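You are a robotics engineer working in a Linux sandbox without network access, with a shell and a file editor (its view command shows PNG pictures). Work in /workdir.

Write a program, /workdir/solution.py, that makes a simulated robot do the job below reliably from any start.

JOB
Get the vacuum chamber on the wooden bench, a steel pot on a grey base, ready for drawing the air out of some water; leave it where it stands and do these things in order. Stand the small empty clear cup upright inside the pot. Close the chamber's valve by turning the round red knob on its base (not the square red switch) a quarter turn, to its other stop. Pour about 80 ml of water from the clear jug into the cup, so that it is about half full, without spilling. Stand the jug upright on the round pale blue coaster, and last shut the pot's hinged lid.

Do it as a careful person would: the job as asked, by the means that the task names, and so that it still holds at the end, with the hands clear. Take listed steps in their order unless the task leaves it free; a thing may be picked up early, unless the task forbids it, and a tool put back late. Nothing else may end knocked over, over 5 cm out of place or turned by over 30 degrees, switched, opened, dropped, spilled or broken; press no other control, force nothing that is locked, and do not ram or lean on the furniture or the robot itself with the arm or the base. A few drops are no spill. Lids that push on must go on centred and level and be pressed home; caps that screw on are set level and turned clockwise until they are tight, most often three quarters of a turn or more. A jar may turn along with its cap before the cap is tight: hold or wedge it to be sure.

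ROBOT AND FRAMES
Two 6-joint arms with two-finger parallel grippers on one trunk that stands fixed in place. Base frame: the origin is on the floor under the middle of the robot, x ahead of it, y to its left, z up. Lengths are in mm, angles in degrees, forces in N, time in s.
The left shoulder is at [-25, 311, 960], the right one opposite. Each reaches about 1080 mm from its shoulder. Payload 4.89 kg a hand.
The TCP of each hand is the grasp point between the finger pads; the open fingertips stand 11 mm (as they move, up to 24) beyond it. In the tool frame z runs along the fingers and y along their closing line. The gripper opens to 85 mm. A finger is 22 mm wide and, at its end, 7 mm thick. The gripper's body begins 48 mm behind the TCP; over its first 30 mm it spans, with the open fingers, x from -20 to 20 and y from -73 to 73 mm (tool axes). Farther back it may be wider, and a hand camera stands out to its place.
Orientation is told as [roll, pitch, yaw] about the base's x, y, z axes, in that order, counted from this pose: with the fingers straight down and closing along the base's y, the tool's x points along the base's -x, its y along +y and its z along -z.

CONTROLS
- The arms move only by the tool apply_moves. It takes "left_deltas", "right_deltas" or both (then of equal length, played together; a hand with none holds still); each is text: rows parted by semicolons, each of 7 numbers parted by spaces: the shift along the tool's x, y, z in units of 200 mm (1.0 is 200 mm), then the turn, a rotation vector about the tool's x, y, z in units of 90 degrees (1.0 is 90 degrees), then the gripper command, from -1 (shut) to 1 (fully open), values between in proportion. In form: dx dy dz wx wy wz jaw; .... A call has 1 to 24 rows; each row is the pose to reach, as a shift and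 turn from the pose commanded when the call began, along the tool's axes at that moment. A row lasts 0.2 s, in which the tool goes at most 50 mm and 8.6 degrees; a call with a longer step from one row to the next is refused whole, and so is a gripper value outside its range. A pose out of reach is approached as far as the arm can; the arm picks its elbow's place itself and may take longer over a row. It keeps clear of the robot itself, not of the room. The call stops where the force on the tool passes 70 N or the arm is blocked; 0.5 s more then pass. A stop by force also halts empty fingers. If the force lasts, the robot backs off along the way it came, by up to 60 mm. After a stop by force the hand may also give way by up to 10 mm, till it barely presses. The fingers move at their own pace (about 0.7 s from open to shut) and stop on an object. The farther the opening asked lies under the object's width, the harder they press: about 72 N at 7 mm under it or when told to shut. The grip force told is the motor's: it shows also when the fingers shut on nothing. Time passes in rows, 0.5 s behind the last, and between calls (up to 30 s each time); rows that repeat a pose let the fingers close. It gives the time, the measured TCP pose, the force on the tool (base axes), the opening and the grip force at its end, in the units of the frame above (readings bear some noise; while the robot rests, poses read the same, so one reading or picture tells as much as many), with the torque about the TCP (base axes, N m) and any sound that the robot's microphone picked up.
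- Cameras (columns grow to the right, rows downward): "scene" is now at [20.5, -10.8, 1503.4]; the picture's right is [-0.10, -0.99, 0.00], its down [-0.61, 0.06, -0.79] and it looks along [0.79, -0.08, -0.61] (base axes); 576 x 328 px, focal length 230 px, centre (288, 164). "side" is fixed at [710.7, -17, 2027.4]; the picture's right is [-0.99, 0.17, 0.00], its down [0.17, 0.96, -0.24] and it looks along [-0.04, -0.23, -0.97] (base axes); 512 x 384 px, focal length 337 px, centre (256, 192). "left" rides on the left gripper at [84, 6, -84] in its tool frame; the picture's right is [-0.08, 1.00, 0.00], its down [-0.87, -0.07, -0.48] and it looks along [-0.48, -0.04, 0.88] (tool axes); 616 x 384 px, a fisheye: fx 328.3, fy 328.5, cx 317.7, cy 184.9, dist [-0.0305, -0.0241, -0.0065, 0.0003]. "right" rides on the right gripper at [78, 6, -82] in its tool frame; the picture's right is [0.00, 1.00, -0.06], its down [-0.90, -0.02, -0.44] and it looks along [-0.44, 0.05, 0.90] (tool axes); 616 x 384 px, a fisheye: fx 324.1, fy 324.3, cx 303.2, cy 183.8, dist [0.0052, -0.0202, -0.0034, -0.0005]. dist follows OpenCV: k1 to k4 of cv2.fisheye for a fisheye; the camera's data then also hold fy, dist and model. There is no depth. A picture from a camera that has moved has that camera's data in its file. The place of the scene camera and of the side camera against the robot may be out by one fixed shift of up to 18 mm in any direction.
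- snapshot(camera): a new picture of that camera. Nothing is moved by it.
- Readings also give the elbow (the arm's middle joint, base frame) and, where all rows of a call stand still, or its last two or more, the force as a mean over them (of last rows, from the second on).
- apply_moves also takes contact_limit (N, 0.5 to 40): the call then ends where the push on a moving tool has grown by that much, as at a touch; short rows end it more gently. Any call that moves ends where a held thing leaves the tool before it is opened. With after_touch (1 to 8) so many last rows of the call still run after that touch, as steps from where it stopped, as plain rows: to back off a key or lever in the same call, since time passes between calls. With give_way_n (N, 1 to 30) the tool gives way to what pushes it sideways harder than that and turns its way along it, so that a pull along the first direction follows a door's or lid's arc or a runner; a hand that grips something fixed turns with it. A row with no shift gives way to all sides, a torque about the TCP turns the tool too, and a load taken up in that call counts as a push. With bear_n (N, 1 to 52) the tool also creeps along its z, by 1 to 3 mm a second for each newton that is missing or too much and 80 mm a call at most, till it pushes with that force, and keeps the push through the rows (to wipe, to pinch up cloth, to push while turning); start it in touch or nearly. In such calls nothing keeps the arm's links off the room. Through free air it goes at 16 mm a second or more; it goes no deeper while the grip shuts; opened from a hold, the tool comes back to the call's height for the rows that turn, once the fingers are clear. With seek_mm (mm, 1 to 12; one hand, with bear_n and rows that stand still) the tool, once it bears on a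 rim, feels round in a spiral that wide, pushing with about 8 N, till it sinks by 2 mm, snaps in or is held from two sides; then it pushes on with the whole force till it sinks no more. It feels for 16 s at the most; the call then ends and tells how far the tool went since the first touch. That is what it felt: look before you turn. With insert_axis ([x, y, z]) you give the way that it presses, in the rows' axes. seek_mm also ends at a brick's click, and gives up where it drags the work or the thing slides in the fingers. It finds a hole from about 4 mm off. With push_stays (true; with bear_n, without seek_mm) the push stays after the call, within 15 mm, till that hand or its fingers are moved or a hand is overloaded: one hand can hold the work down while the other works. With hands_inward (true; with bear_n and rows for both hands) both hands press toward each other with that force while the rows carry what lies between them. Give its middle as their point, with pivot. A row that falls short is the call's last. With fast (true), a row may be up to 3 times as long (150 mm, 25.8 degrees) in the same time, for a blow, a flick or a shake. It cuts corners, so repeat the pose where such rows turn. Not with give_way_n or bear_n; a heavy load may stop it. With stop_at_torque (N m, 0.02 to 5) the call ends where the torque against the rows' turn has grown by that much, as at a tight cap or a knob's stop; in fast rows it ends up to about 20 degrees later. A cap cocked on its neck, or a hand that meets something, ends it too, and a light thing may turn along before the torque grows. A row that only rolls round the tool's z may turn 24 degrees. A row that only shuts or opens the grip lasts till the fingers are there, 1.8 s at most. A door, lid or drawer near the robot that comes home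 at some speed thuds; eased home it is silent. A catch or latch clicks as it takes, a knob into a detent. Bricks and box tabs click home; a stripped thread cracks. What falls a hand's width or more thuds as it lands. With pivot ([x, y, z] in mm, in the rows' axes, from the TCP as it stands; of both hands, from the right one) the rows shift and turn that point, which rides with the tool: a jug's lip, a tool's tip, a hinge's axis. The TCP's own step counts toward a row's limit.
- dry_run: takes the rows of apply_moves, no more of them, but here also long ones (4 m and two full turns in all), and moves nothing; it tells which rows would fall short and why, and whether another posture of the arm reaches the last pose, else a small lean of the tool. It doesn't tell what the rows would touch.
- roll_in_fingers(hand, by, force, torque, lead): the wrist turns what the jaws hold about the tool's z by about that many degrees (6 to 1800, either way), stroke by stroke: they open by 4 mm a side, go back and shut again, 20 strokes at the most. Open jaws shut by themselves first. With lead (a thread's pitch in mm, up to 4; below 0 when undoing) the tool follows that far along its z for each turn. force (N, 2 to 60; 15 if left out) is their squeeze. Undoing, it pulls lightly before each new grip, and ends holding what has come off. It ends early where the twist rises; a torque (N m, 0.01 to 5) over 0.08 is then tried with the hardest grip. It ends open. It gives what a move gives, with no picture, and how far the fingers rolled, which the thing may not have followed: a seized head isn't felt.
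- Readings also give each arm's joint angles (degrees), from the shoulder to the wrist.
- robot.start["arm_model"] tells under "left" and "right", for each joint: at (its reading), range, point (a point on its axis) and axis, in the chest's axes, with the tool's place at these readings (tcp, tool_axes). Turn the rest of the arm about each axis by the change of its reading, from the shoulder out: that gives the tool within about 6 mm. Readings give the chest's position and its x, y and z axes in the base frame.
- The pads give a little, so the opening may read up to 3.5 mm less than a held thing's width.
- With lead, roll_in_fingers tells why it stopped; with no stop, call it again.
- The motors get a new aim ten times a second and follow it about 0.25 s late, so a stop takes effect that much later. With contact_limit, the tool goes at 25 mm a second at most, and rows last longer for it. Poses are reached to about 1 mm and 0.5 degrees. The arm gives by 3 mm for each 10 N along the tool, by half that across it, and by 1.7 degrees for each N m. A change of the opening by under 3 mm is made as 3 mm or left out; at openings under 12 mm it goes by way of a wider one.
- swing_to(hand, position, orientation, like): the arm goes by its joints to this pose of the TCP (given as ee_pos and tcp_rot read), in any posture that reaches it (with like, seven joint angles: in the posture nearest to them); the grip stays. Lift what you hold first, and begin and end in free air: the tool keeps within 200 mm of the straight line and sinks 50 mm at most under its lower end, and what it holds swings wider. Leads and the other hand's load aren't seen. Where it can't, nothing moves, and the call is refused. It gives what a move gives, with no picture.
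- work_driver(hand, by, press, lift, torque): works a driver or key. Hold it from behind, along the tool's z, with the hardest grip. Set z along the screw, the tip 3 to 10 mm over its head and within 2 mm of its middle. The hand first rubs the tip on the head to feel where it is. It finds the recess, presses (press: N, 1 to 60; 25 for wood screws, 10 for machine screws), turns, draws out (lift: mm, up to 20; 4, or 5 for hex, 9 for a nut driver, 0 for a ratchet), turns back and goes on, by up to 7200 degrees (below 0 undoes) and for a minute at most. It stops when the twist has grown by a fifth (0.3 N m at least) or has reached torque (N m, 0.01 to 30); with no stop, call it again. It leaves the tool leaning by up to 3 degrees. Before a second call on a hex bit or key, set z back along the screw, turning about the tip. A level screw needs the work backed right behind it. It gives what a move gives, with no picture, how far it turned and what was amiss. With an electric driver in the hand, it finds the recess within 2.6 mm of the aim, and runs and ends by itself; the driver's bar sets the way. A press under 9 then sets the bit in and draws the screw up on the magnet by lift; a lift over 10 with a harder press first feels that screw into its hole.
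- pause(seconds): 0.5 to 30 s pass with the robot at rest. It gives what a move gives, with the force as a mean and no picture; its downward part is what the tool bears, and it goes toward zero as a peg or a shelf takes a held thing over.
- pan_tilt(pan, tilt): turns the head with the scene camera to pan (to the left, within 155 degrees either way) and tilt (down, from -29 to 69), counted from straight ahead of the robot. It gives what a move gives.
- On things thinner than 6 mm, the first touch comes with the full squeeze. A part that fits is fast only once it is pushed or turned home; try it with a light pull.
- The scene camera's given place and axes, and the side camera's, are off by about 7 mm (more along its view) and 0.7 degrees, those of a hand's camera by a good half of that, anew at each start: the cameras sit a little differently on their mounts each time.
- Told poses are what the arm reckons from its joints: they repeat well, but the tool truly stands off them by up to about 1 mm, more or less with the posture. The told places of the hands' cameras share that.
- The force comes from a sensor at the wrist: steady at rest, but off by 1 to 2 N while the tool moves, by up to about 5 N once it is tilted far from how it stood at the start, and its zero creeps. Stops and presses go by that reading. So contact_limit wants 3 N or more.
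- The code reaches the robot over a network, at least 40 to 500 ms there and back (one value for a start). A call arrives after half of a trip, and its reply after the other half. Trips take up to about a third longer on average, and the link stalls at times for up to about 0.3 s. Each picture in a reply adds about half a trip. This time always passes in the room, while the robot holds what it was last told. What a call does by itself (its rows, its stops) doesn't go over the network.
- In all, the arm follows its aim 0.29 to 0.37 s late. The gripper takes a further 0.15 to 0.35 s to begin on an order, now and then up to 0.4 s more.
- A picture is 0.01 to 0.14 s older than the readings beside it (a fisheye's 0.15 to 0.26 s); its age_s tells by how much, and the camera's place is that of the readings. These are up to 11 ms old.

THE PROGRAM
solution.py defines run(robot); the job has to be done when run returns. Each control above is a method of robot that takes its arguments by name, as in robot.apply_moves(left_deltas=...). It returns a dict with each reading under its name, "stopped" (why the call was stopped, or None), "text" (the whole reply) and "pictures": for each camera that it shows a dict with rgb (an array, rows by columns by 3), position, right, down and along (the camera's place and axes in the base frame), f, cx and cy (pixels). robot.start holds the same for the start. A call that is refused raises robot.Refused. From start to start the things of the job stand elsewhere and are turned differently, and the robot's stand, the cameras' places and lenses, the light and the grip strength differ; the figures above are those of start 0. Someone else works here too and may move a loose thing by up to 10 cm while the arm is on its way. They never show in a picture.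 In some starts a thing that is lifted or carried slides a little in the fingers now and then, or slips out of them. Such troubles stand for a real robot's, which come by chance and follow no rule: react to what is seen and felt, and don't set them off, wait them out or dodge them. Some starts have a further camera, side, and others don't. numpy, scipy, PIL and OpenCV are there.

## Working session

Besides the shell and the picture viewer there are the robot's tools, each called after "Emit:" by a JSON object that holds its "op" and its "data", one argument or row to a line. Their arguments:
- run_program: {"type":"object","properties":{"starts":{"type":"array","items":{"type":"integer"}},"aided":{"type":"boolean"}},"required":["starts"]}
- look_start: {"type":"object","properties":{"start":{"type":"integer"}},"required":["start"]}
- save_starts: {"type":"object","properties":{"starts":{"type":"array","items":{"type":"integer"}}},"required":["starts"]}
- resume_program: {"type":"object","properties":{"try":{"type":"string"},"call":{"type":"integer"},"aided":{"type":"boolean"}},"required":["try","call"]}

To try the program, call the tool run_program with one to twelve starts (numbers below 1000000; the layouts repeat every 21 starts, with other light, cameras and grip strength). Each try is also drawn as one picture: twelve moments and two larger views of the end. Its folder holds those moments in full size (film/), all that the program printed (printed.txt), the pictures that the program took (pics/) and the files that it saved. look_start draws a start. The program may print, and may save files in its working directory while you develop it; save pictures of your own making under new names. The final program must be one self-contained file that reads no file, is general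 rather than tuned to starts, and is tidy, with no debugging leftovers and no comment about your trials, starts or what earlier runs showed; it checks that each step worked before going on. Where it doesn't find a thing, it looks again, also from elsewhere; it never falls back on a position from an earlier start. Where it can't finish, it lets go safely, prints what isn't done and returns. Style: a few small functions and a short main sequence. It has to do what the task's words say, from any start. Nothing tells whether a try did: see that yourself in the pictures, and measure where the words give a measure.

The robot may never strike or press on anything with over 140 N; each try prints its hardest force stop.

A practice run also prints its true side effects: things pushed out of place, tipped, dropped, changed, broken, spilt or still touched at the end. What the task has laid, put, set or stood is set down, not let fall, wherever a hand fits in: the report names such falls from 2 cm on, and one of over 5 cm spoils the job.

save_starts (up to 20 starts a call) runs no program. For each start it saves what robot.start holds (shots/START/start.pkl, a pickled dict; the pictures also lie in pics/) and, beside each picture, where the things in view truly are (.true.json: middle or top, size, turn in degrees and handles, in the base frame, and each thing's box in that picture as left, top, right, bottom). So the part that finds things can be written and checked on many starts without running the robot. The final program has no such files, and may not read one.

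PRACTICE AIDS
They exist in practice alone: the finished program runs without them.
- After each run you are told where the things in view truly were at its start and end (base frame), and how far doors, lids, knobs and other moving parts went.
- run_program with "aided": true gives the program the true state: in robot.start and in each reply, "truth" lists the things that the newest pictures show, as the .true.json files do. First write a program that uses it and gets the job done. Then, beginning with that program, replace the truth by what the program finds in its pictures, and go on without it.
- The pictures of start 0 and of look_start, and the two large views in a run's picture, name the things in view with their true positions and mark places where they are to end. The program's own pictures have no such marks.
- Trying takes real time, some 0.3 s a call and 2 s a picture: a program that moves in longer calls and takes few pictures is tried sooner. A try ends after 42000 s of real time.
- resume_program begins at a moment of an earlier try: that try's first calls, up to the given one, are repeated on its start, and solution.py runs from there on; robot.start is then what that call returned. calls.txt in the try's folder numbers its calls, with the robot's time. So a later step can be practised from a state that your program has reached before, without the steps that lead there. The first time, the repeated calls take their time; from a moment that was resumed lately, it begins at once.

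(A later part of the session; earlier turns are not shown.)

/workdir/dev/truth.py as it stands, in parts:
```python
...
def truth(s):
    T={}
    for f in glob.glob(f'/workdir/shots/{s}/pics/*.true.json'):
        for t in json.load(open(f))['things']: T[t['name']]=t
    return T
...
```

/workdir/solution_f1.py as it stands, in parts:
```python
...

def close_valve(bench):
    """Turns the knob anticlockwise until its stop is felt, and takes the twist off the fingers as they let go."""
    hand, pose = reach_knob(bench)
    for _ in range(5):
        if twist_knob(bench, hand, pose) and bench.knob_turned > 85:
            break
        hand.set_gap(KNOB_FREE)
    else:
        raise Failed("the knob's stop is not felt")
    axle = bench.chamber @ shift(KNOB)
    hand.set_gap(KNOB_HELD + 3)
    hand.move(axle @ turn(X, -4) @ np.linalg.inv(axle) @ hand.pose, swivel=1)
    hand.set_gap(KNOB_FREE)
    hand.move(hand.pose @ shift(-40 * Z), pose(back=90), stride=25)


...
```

Emit:
{"op": "run_program", "data": {
  "starts": [1008,1009,1010,1011,1012,1013,1014,1015,1016,1017,1018]
}}

```text
start 1008: the program ran to its end; ended at 464 s after 149 calls; force stops 0; side effects: none; picture: runs/026_start1008/film.png
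truly, at the start (base frame, mm): mixing cup middle [718.0, -675.0, 837.0], turned -37.0 degrees; vacuum chamber pot top [780.0, -223.0, 858.0], turned -91.0 degrees; vacuum chamber vent valve dial middle [659.0, -288.0, 827.0], turned to 90.0 degrees (shut 0.0, open 90.0); water jug middle [756.0, 139.0, 886.0], turned 168.0 degrees; resin coaster middle [682.0, -49.0, 806.0], turned -96.0 degrees; vacuum chamber lid middle [879.0, -225.0, 1050.0], turned to 95.0 degrees (shut 0.0, open 95.0)
truly, at the end (base frame, mm): mixing cup middle [781.0, -224.0, 893.0], turned -37.0 degrees; vacuum chamber pot top [780.0, -222.0, 858.0], turned -91.0 degrees; vacuum chamber vent valve dial middle [659.0, -287.0, 827.0], turned to 0.0 degrees (shut 0.0, open 90.0); water jug middle [672.0, -65.0, 894.0], turned -131.0 degrees; resin coaster middle [682.0, -49.0, 806.0], turned -96.0 degrees; vacuum chamber lid middle [778.0, -222.0, 960.0], turned to -0.0 degrees (shut 0.0, open 95.0)
truly, parts that move: vacuum chamber vent valve dial turns from 0 (shut) to 90 (open) degrees: 90 at the start, -0 to 90 on the way, 0 at the end; vacuum chamber lid turns from 0 (shut) to 95 (open) degrees: 95 at the start, -0 to 95 on the way, -0 at the end; vacuum chamber pump switch turns from 0 (shut) to 44 (open) degrees: -0 at the start, -0 to -0 on the way, -0 at the end; switch opener lever turns from 60 (shut) to 0 (open) degrees: 60 at the start, 60 to 60 on the way, 60 at the end; vacuum chamber gauge needle turns from 0 (shut) to 245 (open) degrees: -0 at the start, -0 to -0 on the way, -0 at the end; test keyboard control key slides from 0 (shut) to 4 (open) mm: -0 at the start, -0 to -0 on the way, -0 at the end; test keyboard system key slides from 0 (shut) to 4 (open)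 mm: -0 at the start, -0 to -0 on the way, -0 at the end; test keyboard alt key slides from 0 (shut) to 4 (open) mm: -0 at the start, -0 to -0 on the way, -0 at the end
The cup holds about 77 ml.
shut_lid: the lid is not felt lying on the rim
All done.

start 1009: the program ran to its end; ended at 436 s after 143 calls; force stops 0; side effects: none; picture: runs/026_start1009/film.png
truly, at the start (base frame, mm): mixing cup middle [682.0, -344.0, 844.0], turned -102.0 degrees; vacuum chamber pot top [743.0, -194.0, 865.0], turned -88.0 degrees; vacuum chamber vent valve dial middle [625.0, -265.0, 834.0], turned to 90.0 degrees (shut 0.0, open 90.0); water jug middle [648.0, 294.0, 893.0], turned -178.0 degrees; resin coaster middle [633.0, 25.0, 813.0], turned 106.0 degrees; vacuum chamber lid middle [842.0, -191.0, 1058.0], turned to 95.0 degrees (shut 0.0, open 95.0)
truly, at the end (base frame, mm): mixing cup middle [743.0, -193.0, 900.0], turned -148.0 degrees; vacuum chamber pot top [743.0, -193.0, 865.0], turned -89.0 degrees; vacuum chamber vent valve dial middle [625.0, -264.0, 834.0], turned to 0.0 degrees (shut 0.0, open 90.0); water jug middle [632.0, 7.0, 901.0], turned -99.0 degrees; resin coaster middle [633.0, 25.0, 813.0], turned 106.0 degrees; vacuum chamber lid middle [741.0, -193.0, 967.0], turned to -0.0 degrees (shut 0.0, open 95.0)
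truly, parts that move: vacuum chamber vent valve dial turns from 0 (shut) to 90 (open) degrees: 90 at the start, -0 to 90 on the way, 0 at the end; vacuum chamber lid turns from 0 (shut) to 95 (open) degrees: 95 at the start, -0 to 95 on the way, -0 at the end; vacuum chamber pump switch turns from 0 (shut) to 44 (open) degrees: -0 at the start, -0 to -0 on the way, -0 at the end; switch opener lever turns from 60 (shut) to 0 (open) degrees: 60 at the start, 60 to 60 on the way, 60 at the end; brass tip cleaner wool slides from 0 (shut) to 9 (open) mm: -0 at the start, -0 to -0 on the way, -0 at the end; vacuum chamber gauge needle turns from 0 (shut) to 245 (open) degrees: -0 at the start, -0 to -0 on the way, -0 at the end; test keyboard control key slides from 0 (shut) to 4 (open) mm: -0 at the start, -0 to -0 on the way, -0 at the end; test keyboard system key slides from 0 (shut) to 4 (open) mm: -0 at the start, -0 to -0 on the way, -0 at the end
The cup holds about 81 ml.
All done.

start 1010: the program ran to its end; ended at 508 s after 176 calls; force stops 0; side effects: none; picture: runs/026_start1010/film.png
truly, at the start (base frame, mm): mixing cup middle [796.0, -436.0, 838.0], turned -45.0 degrees; vacuum chamber pot top [740.0, 16.0, 859.0], turned -88.0 degrees; vacuum chamber vent valve dial middle [622.0, -56.0, 828.0], turned to 90.0 degrees (shut 0.0, open 90.0); water jug middle [638.0, 353.0, 887.0], turned 144.0 degrees; resin coaster middle [711.0, 188.0, 807.0], turned 171.0 degrees; vacuum chamber lid middle [839.0, 19.0, 1052.0], turned to 95.0 degrees (shut 0.0, open 95.0)
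truly, at the end (base frame, mm): mixing cup middle [739.0, 16.0, 894.0], turned -46.0 degrees; vacuum chamber pot top [740.0, 16.0, 859.0], turned -88.0 degrees; vacuum chamber vent valve dial middle [622.0, -55.0, 828.0], turned to 0.0 degrees (shut 0.0, open 90.0); water jug middle [725.0, 202.0, 895.0], turned 51.0 degrees; resin coaster middle [711.0, 188.0, 807.0], turned 171.0 degrees; vacuum chamber lid middle [738.0, 16.0, 961.0], turned to -0.0 degrees (shut 0.0, open 95.0)
truly, parts that move: vacuum chamber vent valve dial turns from 0 (shut) to 90 (open) degrees: 90 at the start, -0 to 90 on the way, 0 at the end; vacuum chamber lid turns from 0 (shut) to 95 (open) degrees: 95 at the start, -0 to 95 on the way, -0 at the end; vacuum chamber pump switch turns from 0 (shut) to 44 (open) degrees: -0 at the start, -0 to -0 on the way, -0 at the end; switch opener lever turns from 60 (shut) to 0 (open) degrees: 60 at the start, 60 to 60 on the way, 60 at the end; test keyboard control key slides from 0 (shut) to 4 (open) mm: -0 at the start, -0 to -0 on the way, -0 at the end; test keyboard system key slides from 0 (shut) to 4 (open) mm: -0 at the start, -0 to -0 on the way, -0 at the end; test keyboard shift key slides from 0 (shut) to 4 (open) mm: -0 at the start, -0 to -0 on the way, -0 at the end; test keyboard alt key slides from 0 (shut) to 4 (open) mm: -0 at the start, -0 to -0 on the way, -0 at the end
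The cup holds about 87 ml.
All done.

start 1011: the program ran to its end; ended at 485 s after 155 calls; force stops 0; side effects: none; picture: runs/026_start1011/film.png
truly, at the start (base frame, mm): mixing cup middle [419.0, -286.0, 827.0], turned -165.0 degrees; vacuum chamber pot top [519.0, 53.0, 848.0], turned -88.0 degrees; vacuum chamber vent valve dial middle [401.0, -19.0, 817.0], turned to 90.0 degrees (shut 0.0, open 90.0); water jug middle [452.0, 459.0, 876.0], turned -20.0 degrees; resin coaster middle [437.0, 316.0, 796.0], turned 151.0 degrees; vacuum chamber lid middle [618.0, 56.0, 1041.0], turned to 95.0 degrees (shut 0.0, open 95.0)
truly, at the end (base frame, mm): mixing cup middle [517.0, 53.0, 883.0], turned -166.0 degrees; vacuum chamber pot top [519.0, 53.0, 848.0], turned -88.0 degrees; vacuum chamber vent valve dial middle [401.0, -19.0, 817.0], turned to 0.0 degrees (shut 0.0, open 90.0); water jug middle [418.0, 309.0, 884.0], turned -168.0 degrees; resin coaster middle [437.0, 316.0, 796.0], turned 151.0 degrees; vacuum chamber lid middle [516.0, 53.0, 950.0], turned to -0.0 degrees (shut 0.0, open 95.0)
truly, parts that move: vacuum chamber vent valve dial turns from 0 (shut) to 90 (open) degrees: 90 at the start, -0 to 90 on the way, 0 at the end; vacuum chamber lid turns from 0 (shut) to 95 (open) degrees: 95 at the start, -0 to 95 on the way, -0 at the end; vacuum chamber pump switch turns from 0 (shut) to 44 (open) degrees: -0 at the start, -0 to -0 on the way, -0 at the end; switch opener lever turns from 60 (shut) to 0 (open) degrees: 60 at the start, 60 to 60 on the way, 60 at the end; test keyboard shift key slides from 0 (shut) to 4 (open) mm: -0 at the start, -0 to -0 on the way, -0 at the end; test keyboard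 caps key slides from 0 (shut) to 4 (open) mm: -0 at the start, -0 to -0 on the way, -0 at the end; test keyboard space key slides from 0 (shut) to 4 (open) mm: -0 at the start, -0 to -0 on the way, -0 at the end; test keyboard control key slides from 0 (shut) to 4 (open) mm: -0 at the start, -0 to -0 on the way, -0 at the end
The cup holds about 77 ml.
All done.

start 1012: the program ran to its end; ended at 457 s after 145 calls; force stops 0; side effects: none; picture: runs/026_start1012/film.png
truly, at the start (base frame, mm): mixing cup middle [404.0, -437.0, 841.0], turned 96.0 degrees; vacuum chamber pot top [531.0, -77.0, 862.0], turned -93.0 degrees; vacuum chamber vent valve dial middle [407.0, -138.0, 831.0], turned to 90.0 degrees (shut 0.0, open 90.0); water jug middle [555.0, 371.0, 890.0], turned -143.0 degrees; resin coaster middle [522.0, 159.0, 810.0], turned -99.0 degrees; vacuum chamber lid middle [630.0, -83.0, 1055.0], turned to 95.0 degrees (shut 0.0, open 95.0)
truly, at the end (base frame, mm): mixing cup middle [530.0, -77.0, 897.0], turned 95.0 degrees; vacuum chamber pot top [531.0, -77.0, 862.0], turned -94.0 degrees; vacuum chamber vent valve dial middle [407.0, -138.0, 831.0], turned to 0.0 degrees (shut 0.0, open 90.0); water jug middle [528.0, 136.0, 898.0], turned -84.0 degrees; resin coaster middle [522.0, 158.0, 810.0], turned -99.0 degrees; vacuum chamber lid middle [528.0, -77.0, 964.0], turned to -0.0 degrees (shut 0.0, open 95.0)
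truly, parts that move: vacuum chamber vent valve dial turns from 0 (shut) to 90 (open) degrees: 90 at the start, -0 to 90 on the way, 0 at the end; vacuum chamber lid turns from 0 (shut) to 95 (open) degrees: 95 at the start, -0 to 95 on the way, -0 at the end; vacuum chamber pump switch turns from 0 (shut) to 44 (open) degrees: -0 at the start, -0 to -0 on the way, -0 at the end; switch opener lever turns from 60 (shut) to 0 (open) degrees: 60 at the start, 60 to 60 on the way, 60 at the end; test keyboard control key slides from 0 (shut) to 4 (open) mm: -0 at the start, -0 to -0 on the way, -0 at the end; test keyboard system key slides from 0 (shut) to 4 (open) mm: -0 at the start, -0 to -0 on the way, -0 at the end; test keyboard shift key slides from 0 (shut) to 4 (open) mm: -0 at the start, -0 to -0 on the way, -0 at the end; test keyboard alt key slides from 0 (shut) to 4 (open) mm: -0 at the start, -0 to -0 on the way, -0 at the end
The cup holds about 85 ml.
All done.

start 1013: the program ran to its end; ended at 464 s after 160 calls; force stops 0; side effects: none; picture: runs/026_start1013/film.png
truly, at the start (base frame, mm): mixing cup middle [441.0, -304.0, 845.0], turned -2.0 degrees; vacuum chamber pot top [513.0, -72.0, 865.0], turned -95.0 degrees; vacuum chamber vent valve dial middle [387.0, -129.0, 834.0], turned to 90.0 degrees (shut 0.0, open 90.0); water jug middle [502.0, 135.0, 893.0], turned 123.0 degrees; resin coaster middle [440.0, 316.0, 813.0], turned 99.0 degrees; vacuum chamber lid middle [611.0, -81.0, 1058.0], turned to 95.0 degrees (shut 0.0, open 95.0)
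truly, at the end (base frame, mm): mixing cup middle [512.0, -72.0, 901.0], turned -2.0 degrees; vacuum chamber pot top [513.0, -72.0, 865.0], turned -95.0 degrees; vacuum chamber vent valve dial middle [387.0, -129.0, 834.0], turned to 2.4 degrees (shut 0.0, open 90.0); water jug middle [460.0, 316.0, 901.0], turned 5.0 degrees; resin coaster middle [440.0, 316.0, 813.0], turned 99.0 degrees; vacuum chamber lid middle [510.0, -72.0, 968.0], turned to -0.0 degrees (shut 0.0, open 95.0)
truly, parts that move: vacuum chamber vent valve dial turns from 0 (shut) to 90 (open) degrees: 90 at the start, 2.4 to 90 on the way, 2.4 at the end; vacuum chamber lid turns from 0 (shut) to 95 (open) degrees: 95 at the start, -0 to 95 on the way, -0 at the end; vacuum chamber pump switch turns from 0 (shut) to 44 (open) degrees: -0 at the start, -0 to -0 on the way, -0 at the end; switch opener lever turns from 60 (shut) to 0 (open) degrees: 60 at the start, 60 to 60 on the way, 60 at the end; hot-swap board test button slides from 0 (shut) to 2 (open) mm: -0 at the start, -0 to -0 on the way, -0 at the end; test keyboard control key slides from 0 (shut) to 4 (open) mm: -0 at the start, -0 to -0 on the way, -0 at the end; test keyboard system key slides from 0 (shut) to 4 (open) mm: -0 at the start, -0 to -0 on the way, -0 at the end; test keyboard shift key slides from 0 (shut) to 4 (open) mm: -0 at the start, -0 to -0 on the way, -0 at the end
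The cup holds about 79 ml.
All done.

start 1014: the program ran to its end; ended at 536 s after 183 calls; force stops 0; side effects: none; picture: runs/026_start1014/film.png
truly, at the start (base frame, mm): mixing cup middle [908.0, 124.0, 834.0], turned -21.0 degrees; vacuum chamber pot top [719.0, 419.0, 855.0], turned -38.0 degrees; vacuum chamber vent valve dial middle [698.0, 283.0, 824.0], turned to 90.0 degrees (shut 0.0, open 90.0); water jug middle [442.0, 591.0, 883.0], turned 128.0 degrees; resin coaster middle [524.0, 449.0, 803.0], turned -53.0 degrees; vacuum chamber lid middle [781.0, 497.0, 1048.0], turned to 95.0 degrees (shut 0.0, open 95.0)
truly, at the end (base frame, mm): mixing cup middle [726.0, 421.0, 890.0], turned 24.0 degrees; vacuum chamber pot top [719.0, 419.0, 855.0], turned -38.0 degrees; vacuum chamber vent valve dial middle [698.0, 283.0, 824.0], turned to 0.0 degrees (shut 0.0, open 90.0); water jug middle [510.0, 436.0, 891.0], turned -147.0 degrees; resin coaster middle [524.0, 449.0, 803.0], turned -53.0 degrees; vacuum chamber lid middle [718.0, 417.0, 957.0], turned to -0.0 degrees (shut 0.0, open 95.0)
truly, parts that move: vacuum chamber vent valve dial turns from 0 (shut) to 90 (open) degrees: 90 at the start, -0 to 90 on the way, 0 at the end; vacuum chamber lid turns from 0 (shut) to 95 (open) degrees: 95 at the start, -0 to 95 on the way, -0 at the end; vacuum chamber pump switch turns from 0 (shut) to 44 (open) degrees: -0 at the start, -0 to -0 on the way, -0 at the end; switch opener lever turns from 60 (shut) to 0 (open) degrees: 60 at the start, 60 to 60 on the way, 60 at the end; vacuum chamber gauge needle turns from 0 (shut) to 245 (open) degrees: -0 at the start, -0 to -0 on the way, -0 at the end; hot-swap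 board test button slides from 0 (shut) to 2 (open) mm: -0 at the start, -0 to -0 on the way, -0 at the end; test keyboard control key slides from 0 (shut) to 4 (open) mm: -0 at the start, -0 to -0 on the way, -0 at the end; test keyboard system key slides from 0 (shut) to 4 (open) mm: -0 at the start, -0 to -0 on the way, -0 at the end
stand_cup: no way to bring the cup into the pot
The cup holds about 86 ml.
All done.

start 1015: the program ran to its end; ended at 392 s after 134 calls; force stops 0; side effects: none; picture: runs/026_start1015/film.png
truly, at the start (base frame, mm): mixing cup middle [828.0, -407.0, 830.0], turned 81.0 degrees; vacuum chamber pot top [757.0, -83.0, 851.0], turned -87.0 degrees; vacuum chamber vent valve dial middle [641.0, -156.0, 820.0], turned to 90.0 degrees (shut 0.0, open 90.0); water jug middle [754.0, 362.0, 879.0], turned 95.0 degrees; resin coaster middle [635.0, 146.0, 799.0], turned -174.0 degrees; vacuum chamber lid middle [851.0, -79.0, 1044.0], turned to 91.3 degrees (shut 0.0, open 95.0)
truly, at the end (base frame, mm): mixing cup middle [757.0, -84.0, 886.0], turned 81.0 degrees; vacuum chamber pot top [757.0, -83.0, 851.0], turned -87.0 degrees; vacuum chamber vent valve dial middle [641.0, -156.0, 820.0], turned to 0.0 degrees (shut 0.0, open 90.0); water jug middle [639.0, 168.0, 887.0], turned 96.0 degrees; resin coaster middle [636.0, 145.0, 799.0], turned -174.0 degrees; vacuum chamber lid middle [755.0, -83.0, 953.0], turned to -0.0 degrees (shut 0.0, open 95.0)
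truly, parts that move: vacuum chamber vent valve dial turns from 0 (shut) to 90 (open) degrees: 90 at the start, -0 to 90 on the way, 0 at the end; vacuum chamber lid turns from 0 (shut) to 95 (open) degrees: 91.3 at the start, -0 to 91.3 on the way, -0 at the end; vacuum chamber pump switch turns from 0 (shut) to 44 (open) degrees: -0 at the start, -0 to -0 on the way, -0 at the end; switch opener lever turns from 60 (shut) to 0 (open) degrees: 60 at the start, 60 to 60 on the way, 60 at the end; test keyboard shift key slides from 0 (shut) to 4 (open) mm: -0 at the start, -0 to -0 on the way, -0 at the end; test keyboard space key slides from 0 (shut) to 4 (open) mm: -0 at the start, -0 to -0 on the way, -0 at the end; test keyboard control key slides from 0 (shut) to 4 (open) mm: -0 at the start, -0 to -0 on the way, -0 at the end; test keyboard system key slides from 0 (shut) to 4 (open) mm: -0 at the start, -0 to -0 on the way, -0 at the end
The cup holds about 80 ml.
All done.

start 1016: the program ran to its end; ended at 509 s after 155 calls; force stops 0; side effects: none; picture: runs/026_start1016/film.png
truly, at the start (base frame, mm): mixing cup middle [455.0, -433.0, 830.0], turned 46.0 degrees; vacuum chamber pot top [427.0, 16.0, 851.0], turned -84.0 degrees; vacuum chamber vent valve dial middle [315.0, -64.0, 820.0], turned to 90.0 degrees (shut 0.0, open 90.0); water jug middle [414.0, 371.0, 879.0], turned 83.0 degrees; resin coaster middle [325.0, 206.0, 799.0], turned -116.0 degrees; vacuum chamber lid middle [526.0, 26.0, 1044.0], turned to 95.0 degrees (shut 0.0, open 95.0); vacuum chamber middle [419.0, 15.0, 873.0], turned -84.0 degrees; switch opener lever middle [621.0, 393.0, 1011.0], turned to 60.0 degrees (shut 60.0, open 0.0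)
truly, at the end (base frame, mm): mixing cup middle [426.0, 16.0, 886.0], turned 46.0 degrees; vacuum chamber pot top [427.0, 16.0, 851.0], turned -84.0 degrees; vacuum chamber vent valve dial middle [314.0, -63.0, 820.0], turned to 0.0 degrees (shut 0.0, open 90.0); water jug middle [306.0, 207.0, 887.0], turned 164.0 degrees; resin coaster middle [325.0, 205.0, 799.0], turned -116.0 degrees; vacuum chamber lid middle [425.0, 16.0, 953.0], turned to -0.0 degrees (shut 0.0, open 95.0)
truly, parts that move: vacuum chamber vent valve dial turns from 0 (shut) to 90 (open) degrees: 90 at the start, -0 to 90 on the way, 0 at the end; vacuum chamber lid turns from 0 (shut) to 95 (open) degrees: 95 at the start, -0 to 95 on the way, -0 at the end; switch opener lever turns from 60 (shut) to 0 (open) degrees: 60 at the start, 60 to 60 on the way, 60 at the end; vacuum chamber pump switch turns from 0 (shut) to 44 (open) degrees: -0 at the start, -0 to -0 on the way, -0 at the end; test keyboard control key slides from 0 (shut) to 4 (open) mm: -0 at the start, -0 to -0 on the way, -0 at the end; test keyboard system key slides from 0 (shut) to 4 (open) mm: -0 at the start, -0 to -0 on the way, -0 at the end; test keyboard shift key slides from 0 (shut) to 4 (open) mm: -0 at the start, -0 to -0 on the way, -0 at the end; test keyboard alt key slides from 0 (shut) to 4 (open) mm: -0 at the start, -0 to -0 on the way, -0 at the end
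The cup holds about 77 ml.
All done.

start 1017: the program ran to its end; ended at 439 s after 158 calls; force stops 0; side effects: none; picture: runs/026_start1017/film.png
truly, at the start (base frame, mm): mixing cup middle [580.0, -291.0, 838.0], turned -168.0 degrees; vacuum chamber pot top [695.0, 57.0, 859.0], turned -88.0 degrees; vacuum chamber vent valve dial middle [577.0, -16.0, 828.0], turned to 90.0 degrees (shut 0.0, open 90.0); water jug middle [668.0, 394.0, 887.0], turned 95.0 degrees; resin coaster middle [587.0, 247.0, 807.0], turned -13.0 degrees; vacuum chamber lid middle [794.0, 60.0, 1052.0], turned to 95.0 degrees (shut 0.0, open 95.0)
truly, at the end (base frame, mm): mixing cup middle [695.0, 56.0, 894.0], turned -168.0 degrees; vacuum chamber pot top [695.0, 57.0, 859.0], turned -88.0 degrees; vacuum chamber vent valve dial middle [577.0, -16.0, 828.0], turned to 0.0 degrees (shut 0.0, open 90.0); water jug middle [578.0, 265.0, 895.0], turned 113.0 degrees; resin coaster middle [587.0, 246.0, 807.0], turned -13.0 degrees; vacuum chamber lid middle [692.0, 56.0, 961.0], turned to -0.0 degrees (shut 0.0, open 95.0)
truly, parts that move: vacuum chamber vent valve dial turns from 0 (shut) to 90 (open) degrees: 90 at the start, -0 to 90 on the way, 0 at the end; vacuum chamber lid turns from 0 (shut) to 95 (open) degrees: 95 at the start, -0 to 95 on the way, -0 at the end; vacuum chamber pump switch turns from 0 (shut) to 44 (open) degrees: -0 at the start, -0 to -0 on the way, -0 at the end; switch opener lever turns from 60 (shut) to 0 (open) degrees: 60 at the start, 60 to 60 on the way, 60 at the end; test keyboard control key slides from 0 (shut) to 4 (open) mm: -0 at the start, -0 to -0 on the way, -0 at the end; test keyboard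 shift key slides from 0 (shut) to 4 (open) mm: -0 at the start, -0 to -0 on the way, -0 at the end; test keyboard caps key slides from 0 (shut) to 4 (open) mm: -0 at the start, -0 to -0 on the way, -0 at the end; test keyboard tab key slides from 0 (shut) to 4 (open) mm: -0 at the start, -0 to -0 on the way, -0 at the end
The cup holds about 81 ml.
All done.

start 1018: the program ran to its end; ended at 513 s after 177 calls; force stops 0; side effects: none; picture: runs/026_start1018/film.png
truly, at the start (base frame, mm): mixing cup middle [559.0, -291.0, 826.0], turned -114.0 degrees; vacuum chamber pot top [526.0, 71.0, 847.0], turned -88.0 degrees; vacuum chamber vent valve dial middle [409.0, -1.0, 816.0], turned to 90.0 degrees (shut 0.0, open 90.0); water jug middle [462.0, 406.0, 875.0], turned -79.0 degrees; resin coaster middle [476.0, 250.0, 795.0], turned -86.0 degrees; vacuum chamber lid middle [625.0, 75.0, 1040.0], turned to 95.0 degrees (shut 0.0, open 95.0)
truly, at the end (base frame, mm): mixing cup middle [526.0, 71.0, 882.0], turned -114.0 degrees; vacuum chamber pot top [526.0, 72.0, 847.0], turned -88.0 degrees; vacuum chamber vent valve dial middle [408.0, 0.0, 816.0], turned to 0.0 degrees (shut 0.0, open 90.0); water jug middle [456.0, 247.0, 883.0], turned -177.0 degrees; resin coaster middle [476.0, 250.0, 795.0], turned -86.0 degrees; vacuum chamber lid middle [524.0, 72.0, 949.0], turned to -0.0 degrees (shut 0.0, open 95.0)
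truly, parts that move: vacuum chamber vent valve dial turns from 0 (shut) to 90 (open) degrees: 90 at the start, -0 to 90 on the way, 0 at the end; vacuum chamber lid turns from 0 (shut) to 95 (open) degrees: 95 at the start, -0 to 95 on the way, -0 at the end; vacuum chamber pump switch turns from 0 (shut) to 44 (open) degrees: -0 at the start, -0 to -0 on the way, -0 at the end; printed case brass insert slides from 0 (shut) to 4 (open) mm: 0 at the start, 0 to 0 on the way, 0 at the end; switch opener lever turns from 60 (shut) to 0 (open) degrees: 60 at the start, 60 to 60 on the way, 60 at the end; test keyboard shift key slides from 0 (shut) to 4 (open) mm: -0 at the start, -0 to -0 on the way, -0 at the end; test keyboard caps key slides from 0 (shut) to 4 (open) mm: -0 at the start, -0 to -0 on the way, -0 at the end; test keyboard tab key slides from 0 (shut) to 4 (open) mm: -0 at the start, -0 to -0 on the way, -0 at the end
The cup holds about 87 ml.
shut_lid: the lid is not felt lying on the rim
All done.
```

```bash
cd /workdir && ls runs/026_start1008 runs/026_start1008/pics | head -70 | tr '\n' ' '; tail -32 runs/026_start1008/calls.txt | cut -c1-200; echo; grep -n "torque" runs/026_start1013/calls.txt | cut -c1-250;  grep -h "stop_at_torque" runs/025*/log.txt runs/023*/log.txt | sed 's/close_valve//; s/{.stop_at_torque.: 0.25}//; s/the torque grew.*one//' | cut -c1-170
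```

```text
runs/026_start1008: calls.txt film film.png pics printed.txt solution.py  runs/026_start1008/pics: 000_left.json 000_left.png 000_right.json 000_right.png 000_scene.json 000_scene.png 000_side.json 000_side.png 001_scene.json 001_scene.png 005_left.json 005_left.png 009_left.json 009_left.png 012_left.json 012_left.png 018_right.json 018_right.png 021_right.json 021_right.png 025_right.json 025_right.png 035_left.json 035_left.png 038_left.json 038_left.png 042_right.json 042_right.png 045_right.json 045_right.png 049_right.json 049_right.png 052_right.json 052_right.png 065_right.json 065_right.png 070_right.json 070_right.png 093_right.json 093_right.png 096_right.json 096_right.png 099_left.json 099_left.png 102_left.json 102_left.png 106_right.json 106_right.png 110_left.json 110_left.png 112_left.json 112_left.png 127_left.json 127_left.png 134_left.json 134_left.png 141_left.json 141_left.png 148_left.json 148_left.png 163_right.json 118 351.9 s apply_moves
119 357.2 s apply_moves
120 362.4 s apply_moves
121 367.4 s apply_moves
122 372.4 s apply_moves
123 375.8 s apply_moves
124 377.4 s apply_moves
125 381.7 s apply_moves
126 388.4 s apply_moves
127 391.7 s apply_moves
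128 391.9 s snapshot
129 398.1 s apply_moves
130 398.3 s snapshot
131 402.8 s apply_moves
132 406.9 s apply_moves
133 409.7 s apply_moves
134 414.5 s apply_moves
135 419.1 s apply_moves
136 421.8 s apply_moves
137 425.4 s apply_moves
138 427.2 s apply_moves
139 428.9 s apply_moves
140 432.5 s apply_moves
141 436.9 s apply_moves
142 437.1 s snapshot
143 441.5 s apply_moves
144 445.1 s apply_moves
145 449.7 s apply_moves
146 454.3 s apply_moves
147 459.0 s apply_moves
148 460.8 s apply_moves
149 464.3 s apply_moves

59 t=146.6 (9s)  l  [382.2, -14.5, 830.5] [-22.6, -28.2, 12.4] F[3.1, -2.2, 3.8] gap 21.6/43.4   dial=50.3
63 t=155.9 (9s)  l  [381.7, -14.4, 830.0] [-22.9, -27.9, 12.3] F[-0.2, -5.5, 1.6] gap 21.2/43.2   dial=9.9
67 t=162.8 (4s)  l  [382.0, -20.3, 829.8] [10.6, -29.5, -4.0] F[1.5, -0.4, 2.7] gap 20.8/37.1 {'stopped in row 8 (left hand)': ''}  dial=1.5
59 t=148.3 (10s)  l  [370.2, -122.7, 848.3] [-22.1, -23.5, 3.5] F[-3.0, -3.0, 1.9] gap 21.2/37.1   dial=48.6
63 t=158.5 (10s)  l  [370.3, -122.7, 848.0] [-21.9, -23.3, 3.3] F[0.5, -6.9, 1.0] gap 20.8/36.6   dial=7.7
67 t=165.5 (4s)  l  [369.2, -128.6, 848.8] [9.5, -24.7, -9.7] F[-1.1, -1.6, 1.2] gap 20.8/36.7 {'stopped in row 8 (left hand)': ''}  dial=1.1
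67 t=174.9 (9s)  l  [238.4, -64.3, 834.9] [-20.9, -18.9, 8.2] F[-3.3, 0.3, 2.9] gap 21.1/35.9   dial=48.0
71 t=184.8 (10s)  l  [239.1, -64.6, 834.0] [-21.0, -18.9, 8.3] F[2.5, 0.1, 0.0] gap 20.8/36.5   dial=8.2
75 t=192.0 (4s)  l  [238.5, -72.3, 834.9] [11.5, -19.7, -2.7] F[-1.0, -0.1, -0.3] gap 20.8/36.4 {'stopped in row 7 (left hand)': ''}  dial=0.7
63 t=180.6 (11s)  l  [248.3, -36.0, 829.7] [-21.6, -23.5, 10.0] F[-3.9, -4.9, 0.8] gap 21.2/40.9   cup=([384, 32, 882], -28.0, 0) dial=48.9
67 t=191.3 (11s)  l  [248.7, -35.6, 829.9] [-21.9, -23.6, 10.6] F[0.6, 0.6, 2.6] gap 20.8/41.0   dial=8.4
71 t=199.2 (5s)  l  [249.3, -43.0, 830.5] [9.9, -24.9, -3.0] F[-0.1, -2.1, 0.3] gap 20.8/41.0 {'stopped in row 8 (left hand)': ''}  dial=1.1
72 t=190.8 (10s)  l  [656.6, -88.8, 843.3] [-24.3, -32.7, 15.9] F[0.7, -0.2, 5.0] gap 21.3/47.5   dial=45.8
76 t=200.7 (10s)  l  [655.9, -90.7, 841.6] [-24.0, -32.8, 15.7] F[-0.4, -3.2, 0.9] gap 20.7/47.5   dial=5.5
80 t=208.1 (4s)  l  [656.7, -95.7, 842.5] [14.0, -34.3, -5.7] F[-0.8, 0.1, 1.3] gap 20.7/45.8 {'stopped in row 6 (left hand)': ''}  dial=1.3
66 t=165.4 (10s)  l  [401.7, -47.2, 841.3] [-24.0, -32.8, 13.1] F[0.5, -2.3, 0.8] gap 21.6/56.9   dial=49.7
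70 t=174.6 (11s)  l  [401.1, -47.2, 841.2] [-24.2, -32.8, 13.3] F[-0.2, -2.8, -0.9] gap 21.2/56.7   dial=8.9
74 t=181.5 (5s)  l  [402.3, -52.3, 840.1] [12.9, -34.2, -7.6] F[0.0, 0.9, -1.8] gap 20.9/56.6 {'stopped in row 7 (left hand)': ''}  dial=1.5
61 t=183.9 (10s)  l  [606.4, -260.2, 844.9] [-22.5, -27.7, 11.7] F[-1.5, -5.3, 0.2] gap 21.1/42.5   cup=([744, -194, 900], -148.0, 0) dial=47.6
65 t=195.4 (11s)  l  [607.3, -258.9, 844.7] [-22.7, -28.1, 11.9] F[0.9, -3.9, -0.5] gap 20.8/37.6   dial=7.6
69 t=204.0 (5s)  l  [607.7, -265.3, 845.5] [10.8, -29.7, -4.4] F[0.4, 0.3, 1.0] gap 20.8/37.4 {'stopped in row 7 (left hand)': ''}  dial=0.5
59 t=148.0 (10s)  l  [370.8, -123.5, 846.8] [-21.7, -23.4, 3.6] F[-3.0, -3.9, 2.5] gap 21.2/36.4   dial=49.3
63 t=157.7 (9s)  l  [371.4, -123.5, 845.3] [-21.6, -23.3, 3.2] F[-1.2, -7.7, 0.9] gap 20.8/32.2   dial=8.2
67 t=164.7 (4s)  l  [370.6, -128.5, 846.7] [10.0, -24.7, -9.6] F[0.1, -1.1, 1.1] gap 20.8/37.0 {'stopped in row 8 (left hand)': ''}  dial=2.0
59 t=159.3 (11s)  l  [297.7, -63.6, 831.7] [-11.5, -29.6, 11.8] F[2.0, -0.7, 2.9] gap 21.2/28.4 {'stopped in row 16 (left hand)': ''}  dial=55.7
63 t=170.6 (13s)  l  [297.5, -62.6, 831.3] [-16.6, -29.0, 14.3] F[1.7, -1.2, 3.2] gap 21.2/29.1 {'stopped in row 18 (left hand)': ''}  dial=18.1
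67 t=178.0 (5s)  l  [298.1, -66.2, 830.5] [4.7, -30.3, 3.6] F[1.3, -0.9, 0.7] gap 21.2/30.2 {'stopped in row 10 (left hand)': ''}  dial=0.8
71 t=186.2 (6s)  l  [297.8, -67.5, 831.6] [11.3, -29.7, 0.2] F[1.5, -0.9, 0.0] gap 20.8/26.3 {'stopped in row 7 (left hand)': ''}  dial=0.7
69 t=179.3 (14s)  r  [766.6, -16.6, 839.4] [-23.1, -27.9, 51.5] F[1.2, 1.7, 0.9] gap 21.1/55.6   dial=47.1
73 t=189.5 (12s)  r  [766.1, -16.8, 840.3] [-22.5, -28.0, 51.0] F[-2.9, -1.7, 3.2] gap 20.7/56.8   dial=7.0
77 t=196.1 (3s)  r  [770.6, -21.0, 839.5] [13.8, -29.2, 33.2] F[0.5, 0.6, 0.6] gap 20.7/55.2 {'stopped in row 6 (right hand)': ''}  dial=1.5
67 t=181.2 (9s)  r  [750.8, 7.8, 826.7] [-22.9, -28.1, 54.3] F[-0.8, -1.5, 0.7] gap 21.1/38.9   dial=48.7
71 t=191.4 (10s)  r  [750.7, 7.4, 826.5] [-22.9, -28.1, 54.0] F[-1.1, -2.8, -2.3] gap 20.9/39.6   dial=8.1
75 t=198.3 (4s)  r  [754.7, 2.9, 827.4] [12.0, -29.6, 36.9] F[-1.1, -1.1, -1.1] gap 20.9/38.8 {'stopped in row 7 (right hand)': ''}  dial=1.2
60 t=156.2 (10s)  l  [461.3, -5.0, 835.4] [-22.8, -28.2, 12.6] F[0.5, -2.0, -0.5] gap 21.3/23.6   dial=49.1
64 t=166.3 (11s)  l  [460.8, -4.8, 836.6] [-23.1, -28.1, 12.7] F[-0.7, -0.1, 4.0] gap 20.6/23.9   dial=7.9
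68 t=173.9 (4s)  l  [462.4, -10.4, 834.4] [12.2, -29.2, -4.8] F[1.3, 0.0, 0.1] gap 20.6/23.1 {'stopped in row 7 (left hand)': ''}  dial=1.5
```

Emit:
{"op": "save_starts", "data": {
  "starts": [2000,2001,2002,2003,2004,2005,2006,2007,2008,2009,2010,2011,2012,2013,2014,2015,2016,2017,2018,2019]
}}

```text
shots/2000: start.pkl, pics/000_scene.true.json, pics/000_right.true.json, pics/000_left.true.json, pics/000_side.true.json
shots/2001: start.pkl, pics/000_scene.true.json, pics/000_right.true.json, pics/000_left.true.json, pics/000_side.true.json
shots/2002: start.pkl, pics/000_scene.true.json, pics/000_right.true.json, pics/000_left.true.json, pics/000_side.true.json
shots/2003: start.pkl, pics/000_scene.true.json, pics/000_right.true.json, pics/000_left.true.json, pics/000_side.true.json
shots/2004: start.pkl, pics/000_scene.true.json, pics/000_right.true.json, pics/000_left.true.json, pics/000_side.true.json
shots/2005: start.pkl, pics/000_scene.true.json, pics/000_right.true.json, pics/000_left.true.json, pics/000_side.true.json
shots/2006: start.pkl, pics/000_scene.true.json, pics/000_right.true.json, pics/000_left.true.json, pics/000_side.true.json
shots/2007: start.pkl, pics/000_scene.true.json, pics/000_right.true.json, pics/000_left.true.json, pics/000_side.true.json
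shots/2008: start.pkl, pics/000_scene.true.json, pics/000_right.true.json, pics/000_left.true.json, pics/000_side.true.json
shots/2009: start.pkl, pics/000_scene.true.json, pics/000_right.true.json, pics/000_left.true.json, pics/000_side.true.json
shots/2010: start.pkl, pics/000_scene.true.json, pics/000_right.true.json, pics/000_left.true.json, pics/000_side.true.json
shots/2011: start.pkl, pics/000_scene.true.json, pics/000_right.true.json, pics/000_left.true.json, pics/000_side.true.json
shots/2012: start.pkl, pics/000_scene.true.json, pics/000_right.true.json, pics/000_left.true.json, pics/000_side.true.json
shots/2013: start.pkl, pics/000_scene.true.json, pics/000_right.true.json, pics/000_left.true.json, pics/000_side.true.json
shots/2014: start.pkl, pics/000_scene.true.json, pics/000_right.true.json, pics/000_left.true.json, pics/000_side.true.json
shots/2015: start.pkl, pics/000_scene.true.json, pics/000_right.true.json, pics/000_left.true.json, pics/000_side.true.json
shots/2016: start.pkl, pics/000_scene.true.json, pics/000_right.true.json, pics/000_left.true.json, pics/000_side.true.json
shots/2017: start.pkl, pics/000_scene.true.json, pics/000_right.true.json, pics/000_left.true.json, pics/000_side.true.json
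shots/2018: start.pkl, pics/000_scene.true.json, pics/000_right.true.json, pics/000_left.true.json, pics/000_side.true.json
shots/2019: start.pkl, pics/000_scene.true.json, pics/000_right.true.json, pics/000_left.true.json, pics/000_side.true.json
```

```bash
cd /workdir/dev && cat truth.py | head -20; cat > v1.py <<'EOF'
from truth import truth
import os
L=[];K=[];S={}
for s in sorted(map(int,os.listdir('../shots'))):
    T=truth(s)
    L.append((s,s%21,T['vacuum chamber lid']['now'])); K.append((s,T['vacuum chamber vent valve dial']['now']))
    for n in ('mixing cup','water jug','resin coaster'): S.setdefault(n,set()).add(tuple(T[n]['size']) if n in T else None)
print([l for l in L if l[2]!=95],[k for k in K if k[1]!=90],S)
print(truth(0)['vacuum chamber vent valve dial'])
EOF
python3 v1.py; cd ..; grep -h "close_valve" runs/023_start47/log.txt | tail -12| cut -c1-200; grep -h "close_valve" runs/023_start50/log.txt | tail -12| cut -c1-200
```

```text
import json,glob,pickle
def truth(s):
    T={}
    for f in glob.glob(f'/workdir/shots/{s}/pics/*.true.json'):
        for t in json.load(open(f))['things']: T[t['name']]=t
    return T
def start(s): return pickle.load(open(f'/workdir/shots/{s}/start.pkl','rb'))
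if __name__=='__main__':
  for n in ['mixing cup','vacuum chamber pot','vacuum chamber vent valve dial','water jug','resin coaster','vacuum chamber lid']:
    print(n)
    for s in range(40):
        t=truth(s).get(n)
        print(s,{k:v for k,v in t.items() if k not in('name','box','moves')} if t else None)
[(7, 7, 91.3), (11, 11, 94.8), (16, 16, 92.3), (18, 18, 89.0), (19, 19, 90.7), (28, 7, 91.3), (32, 11, 94.8), (37, 16, 92.3), (39, 18, 89.0), (2002, 7, 91.3), (2006, 11, 94.8), (2011, 16, 92.3), (2013, 18, 89.0), (2014, 19, 90.6)] [] {'mixing cup': {(66.0, 64.0, 70.0)}, 'water jug': {(140.0, 95.0, 168.0)}, 'resin coaster': {(90.0, 90.0, 8.0)}}
{'name': 'vacuum chamber vent valve dial', 'centre': [659.0, -289.0, 827.0], 'handles': [[658.0, -289.0, 827.0]], 'moves': 'turns', 'axis': [1.0, -0.02, 0.0], 'pivot': [669.0, -289.0, 827.0], 'now': 90.0, 'shut_open': [0.0, 90.0], 'box': [194, 203, 206, 214]}
60 t=149.7 (3s) close_valve>set_gap l  [370.9, -123.5, 846.8] [-21.8, -23.3, 3.6] F[-0.5, -0.4, 1.5] gap 30.0/0.1  
61 t=151.7 (2s) close_valve l  [370.8, -131.0, 845.2] [21.8, -23.3, -14.6] F[-0.2, 0.5, 0.3] gap 30.0/0.0  
62 t=153.2 (2s) close_valve>set_gap l  [370.7, -131.4, 845.3] [21.5, -23.4, -14.5] F[0.8, -3.5, 0.9] gap 20.8/32.3   dial=48.2
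63 t=157.7 (9s) close_valve l {'stop_at_torque': 0.25} [371.4, -123.5, 845.3] [-21.6, -23.3, 3.2] F[-1.2, -7.7, 0.9] gap 20.8/32.2   dial=8.2
64 t=159.4 (3s) close_valve>set_gap l  [371.4, -123.6, 845.3] [-21.6, -23.3, 3.2] F[-0.5, -0.8, 1.0] gap 30.4/0.0   dial=8.1
65 t=161.4 (2s) close_valve l  [370.5, -129.5, 846.6] [21.9, -23.4, -14.5] F[-0.3, 0.2, 0.9] gap 30.4/0.1  
66 t=162.7 (2s) close_valve>set_gap l  [370.2, -130.7, 846.2] [21.7, -23.4, -14.5] F[-1.6, -3.8, 1.1] gap 21.2/37.2   cup=([512, -71, 901], -1.0, 0) dial=8.5
67 t=164.7 (4s) close_valve l {'stop_at_torque': 0.25} [370.6, -128.5, 846.7] [10.0, -24.7, -9.6] F[0.1, -1.1, 1.1] gap 20.8/37.0 {'stopped in row 8 (left hand)': 'the torque grew by the amount asked;
68 t=166.3 (3s) close_valve>set_gap l  [370.6, -128.5, 846.7] [10.0, -24.7, -9.6] F[-0.1, 0.5, 0.7] gap 20.8/19.2  
69 t=168.0 (4s) close_valve l  [370.7, -127.8, 846.6] [6.5, -24.9, -8.0] F[-0.2, -0.9, 1.3] gap 21.2/19.1   dial=-0.0
70 t=169.3 (3s) close_valve>set_gap l  [370.8, -127.7, 847.0] [5.4, -25.1, -7.6] F[-0.1, -0.5, 0.9] gap 30.0/0.1  
71 t=170.9 (2s) close_valve l  [333.0, -123.3, 928.4] [0.3, -25.0, -5.6] F[-0.3, 0.1, 0.5] gap 30.0/0.0  
64 t=172.0 (3s) close_valve>set_gap l  [297.5, -62.6, 831.2] [-16.6, -29.0, 14.3] F[1.4, -0.9, 2.9] gap 30.0/0.0  
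65 t=173.9 (2s) close_valve l  [298.5, -70.1, 830.1] [22.9, -27.9, -5.6] F[0.3, 0.0, -0.2] gap 30.0/0.0  
66 t=175.3 (2s) close_valve>set_gap l  [298.5, -69.0, 830.0] [23.2, -27.9, -5.5] F[0.0, 2.8, 0.0] gap 21.2/29.3   dial=15.8
67 t=178.0 (5s) close_valve l {'stop_at_torque': 0.25} [298.1, -66.2, 830.5] [4.7, -30.3, 3.6] F[1.3, -0.9, 0.7] gap 21.2/30.2 {'stopped in row 10 (left hand)': 'the torque grew by the amount asked; t
68 t=179.6 (3s) close_valve>set_gap l  [298.1, -66.2, 830.4] [4.8, -30.3, 3.6] F[1.4, -0.8, 0.6] gap 30.0/0.0  
69 t=181.3 (2s) close_valve l  [297.9, -70.4, 830.9] [22.9, -27.9, -5.3] F[0.6, 0.2, -0.5] gap 30.0/0.0  
70 t=183.5 (4s) close_valve>set_gap l  [297.8, -69.7, 830.9] [23.1, -27.8, -5.4] F[-0.1, 4.1, 0.4] gap 21.6/29.4   dial=0.6
71 t=186.2 (6s) close_valve l {'stop_at_torque': 0.25} [297.8, -67.5, 831.6] [11.3, -29.7, 0.2] F[1.5, -0.9, 0.0] gap 20.8/26.3 {'stopped in row 7 (left hand)': 'the torque grew by the amount asked; t
72 t=187.9 (3s) close_valve>set_gap l  [297.8, -67.5, 831.6] [11.2, -29.7, 0.3] F[1.0, -0.1, 0.4] gap 20.8/20.5  
73 t=189.7 (4s) close_valve l  [297.5, -66.7, 831.3] [7.2, -30.1, 2.4] F[0.4, -0.8, 0.8] gap 21.2/21.1   dial=-0.0
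74 t=191.6 (3s) close_valve>set_gap l  [297.5, -66.6, 831.3] [6.6, -30.1, 2.7] F[1.0, -0.3, 0.9] gap 30.0/0.1  
75 t=193.2 (2s) close_valve l  [253.2, -69.9, 909.9] [-0.1, -29.9, 5.8] F[1.7, -0.4, 1.2] gap 30.0/0.1  
```

```bash
cd /workdir && sed -n 50,75p runs/026_start1013/calls.txt | tr '\n' ';'; echo; tail -26 runs/026_start1018/calls.txt | tr '\n' ';'; echo; sed -n 20,60p runs/026_start1014/calls.txt | tr '\n' ';'; ls runs/026_start1008/pics/*.json | tail -5; cat $(ls runs/026_start1008/pics/*.json | tail -1)
```

```text
50 148.3 s apply_moves;51 150.9 s apply_moves;52 152.4 s apply_moves;53 154.2 s apply_moves;54 158.4 s apply_moves;55 160.0 s apply_moves;56 161.8 s apply_moves;57 163.3 s apply_moves;58 167.8 s apply_moves;59 169.4 s apply_moves;60 171.2 s apply_moves;61 172.8 s apply_moves;62 176.8 s apply_moves;63 178.4 s apply_moves;64 180.1 s apply_moves;65 181.9 s apply_moves;66 185.6 s apply_moves;67 187.2 s apply_moves;68 188.7 s apply_moves;69 190.3 s apply_moves;70 192.7 s apply_moves;71 193.8 s apply_moves;72 195.8 s apply_moves;73 197.8 s apply_moves;74 199.5 s apply_moves;75 205.4 s apply_moves;
152 427.5 s apply_moves;153 433.1 s apply_moves;154 433.3 s snapshot;155 439.9 s apply_moves;156 440.1 s snapshot;157 443.8 s apply_moves;158 447.0 s apply_moves;159 452.3 s apply_moves;160 454.9 s apply_moves;161 459.5 s apply_moves;162 464.1 s apply_moves;163 466.1 s apply_moves;164 470.3 s apply_moves;165 471.9 s apply_moves;166 473.7 s apply_moves;167 477.7 s apply_moves;168 482.5 s apply_moves;169 482.6 s snapshot;170 486.3 s apply_moves;171 490.7 s apply_moves;172 493.3 s apply_moves;173 497.9 s apply_moves;174 502.4 s apply_moves;175 507.0 s apply_moves;176 508.8 s apply_moves;177 512.7 s apply_moves;
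20 57.7 s apply_moves;21 61.4 s apply_moves;22 63.1 s apply_moves;23 66.7 s apply_moves;24 68.3 s apply_moves;25 72.2 s apply_moves;26 72.3 s snapshot;27 77.7 s apply_moves;28 77.9 s snapshot;29 84.7 s apply_moves;30 84.9 s snapshot;31 92.4 s apply_moves;32 92.6 s snapshot;33 97.2 s apply_moves;34 97.5 s snapshot;35 103.8 s apply_moves;36 108.5 s apply_moves;37 108.7 s snapshot;38 111.7 s apply_moves;39 116.0 s apply_moves;40 119.3 s apply_moves;41 124.5 s apply_moves;42 124.7 s snapshot;43 130.9 s apply_moves;44 131.1 s snapshot;45 136.1 s apply_moves;46 136.3 s snapshot;47 141.3 s apply_moves;48 141.5 s snapshot;49 148.5 s apply_moves;50 152.3 s apply_moves;51 152.5 s snapshot;52 155.8 s apply_moves;53 156.1 s snapshot;54 158.8 s apply_moves;55 160.6 s apply_moves;56 165.0 s apply_moves;57 169.4 s apply_moves;58 174.8 s apply_moves;59 178.4 s apply_moves;60 179.8 s apply_moves;runs/026_start1008/pics/141_left.json
runs/026_start1008/pics/148_left.json
runs/026_start1008/pics/163_right.json
runs/026_start1008/pics/166_right.json
runs/026_start1008/pics/179_right.json
{"position": [708.1, -227.0, 1208.8], "right": [0.6776, 0.7196, 0.152], "down": [0.6641, -0.6874, 0.294], "along": [0.316, -0.0983, -0.9436], "f": 304.8, "cx": 303.9, "cy": 198.7, "fy": 305.0, "dist": [0.0005, -0.0179, -0.0041, -0.0006], "model": "fisheye", "age_s": 0.189}
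```

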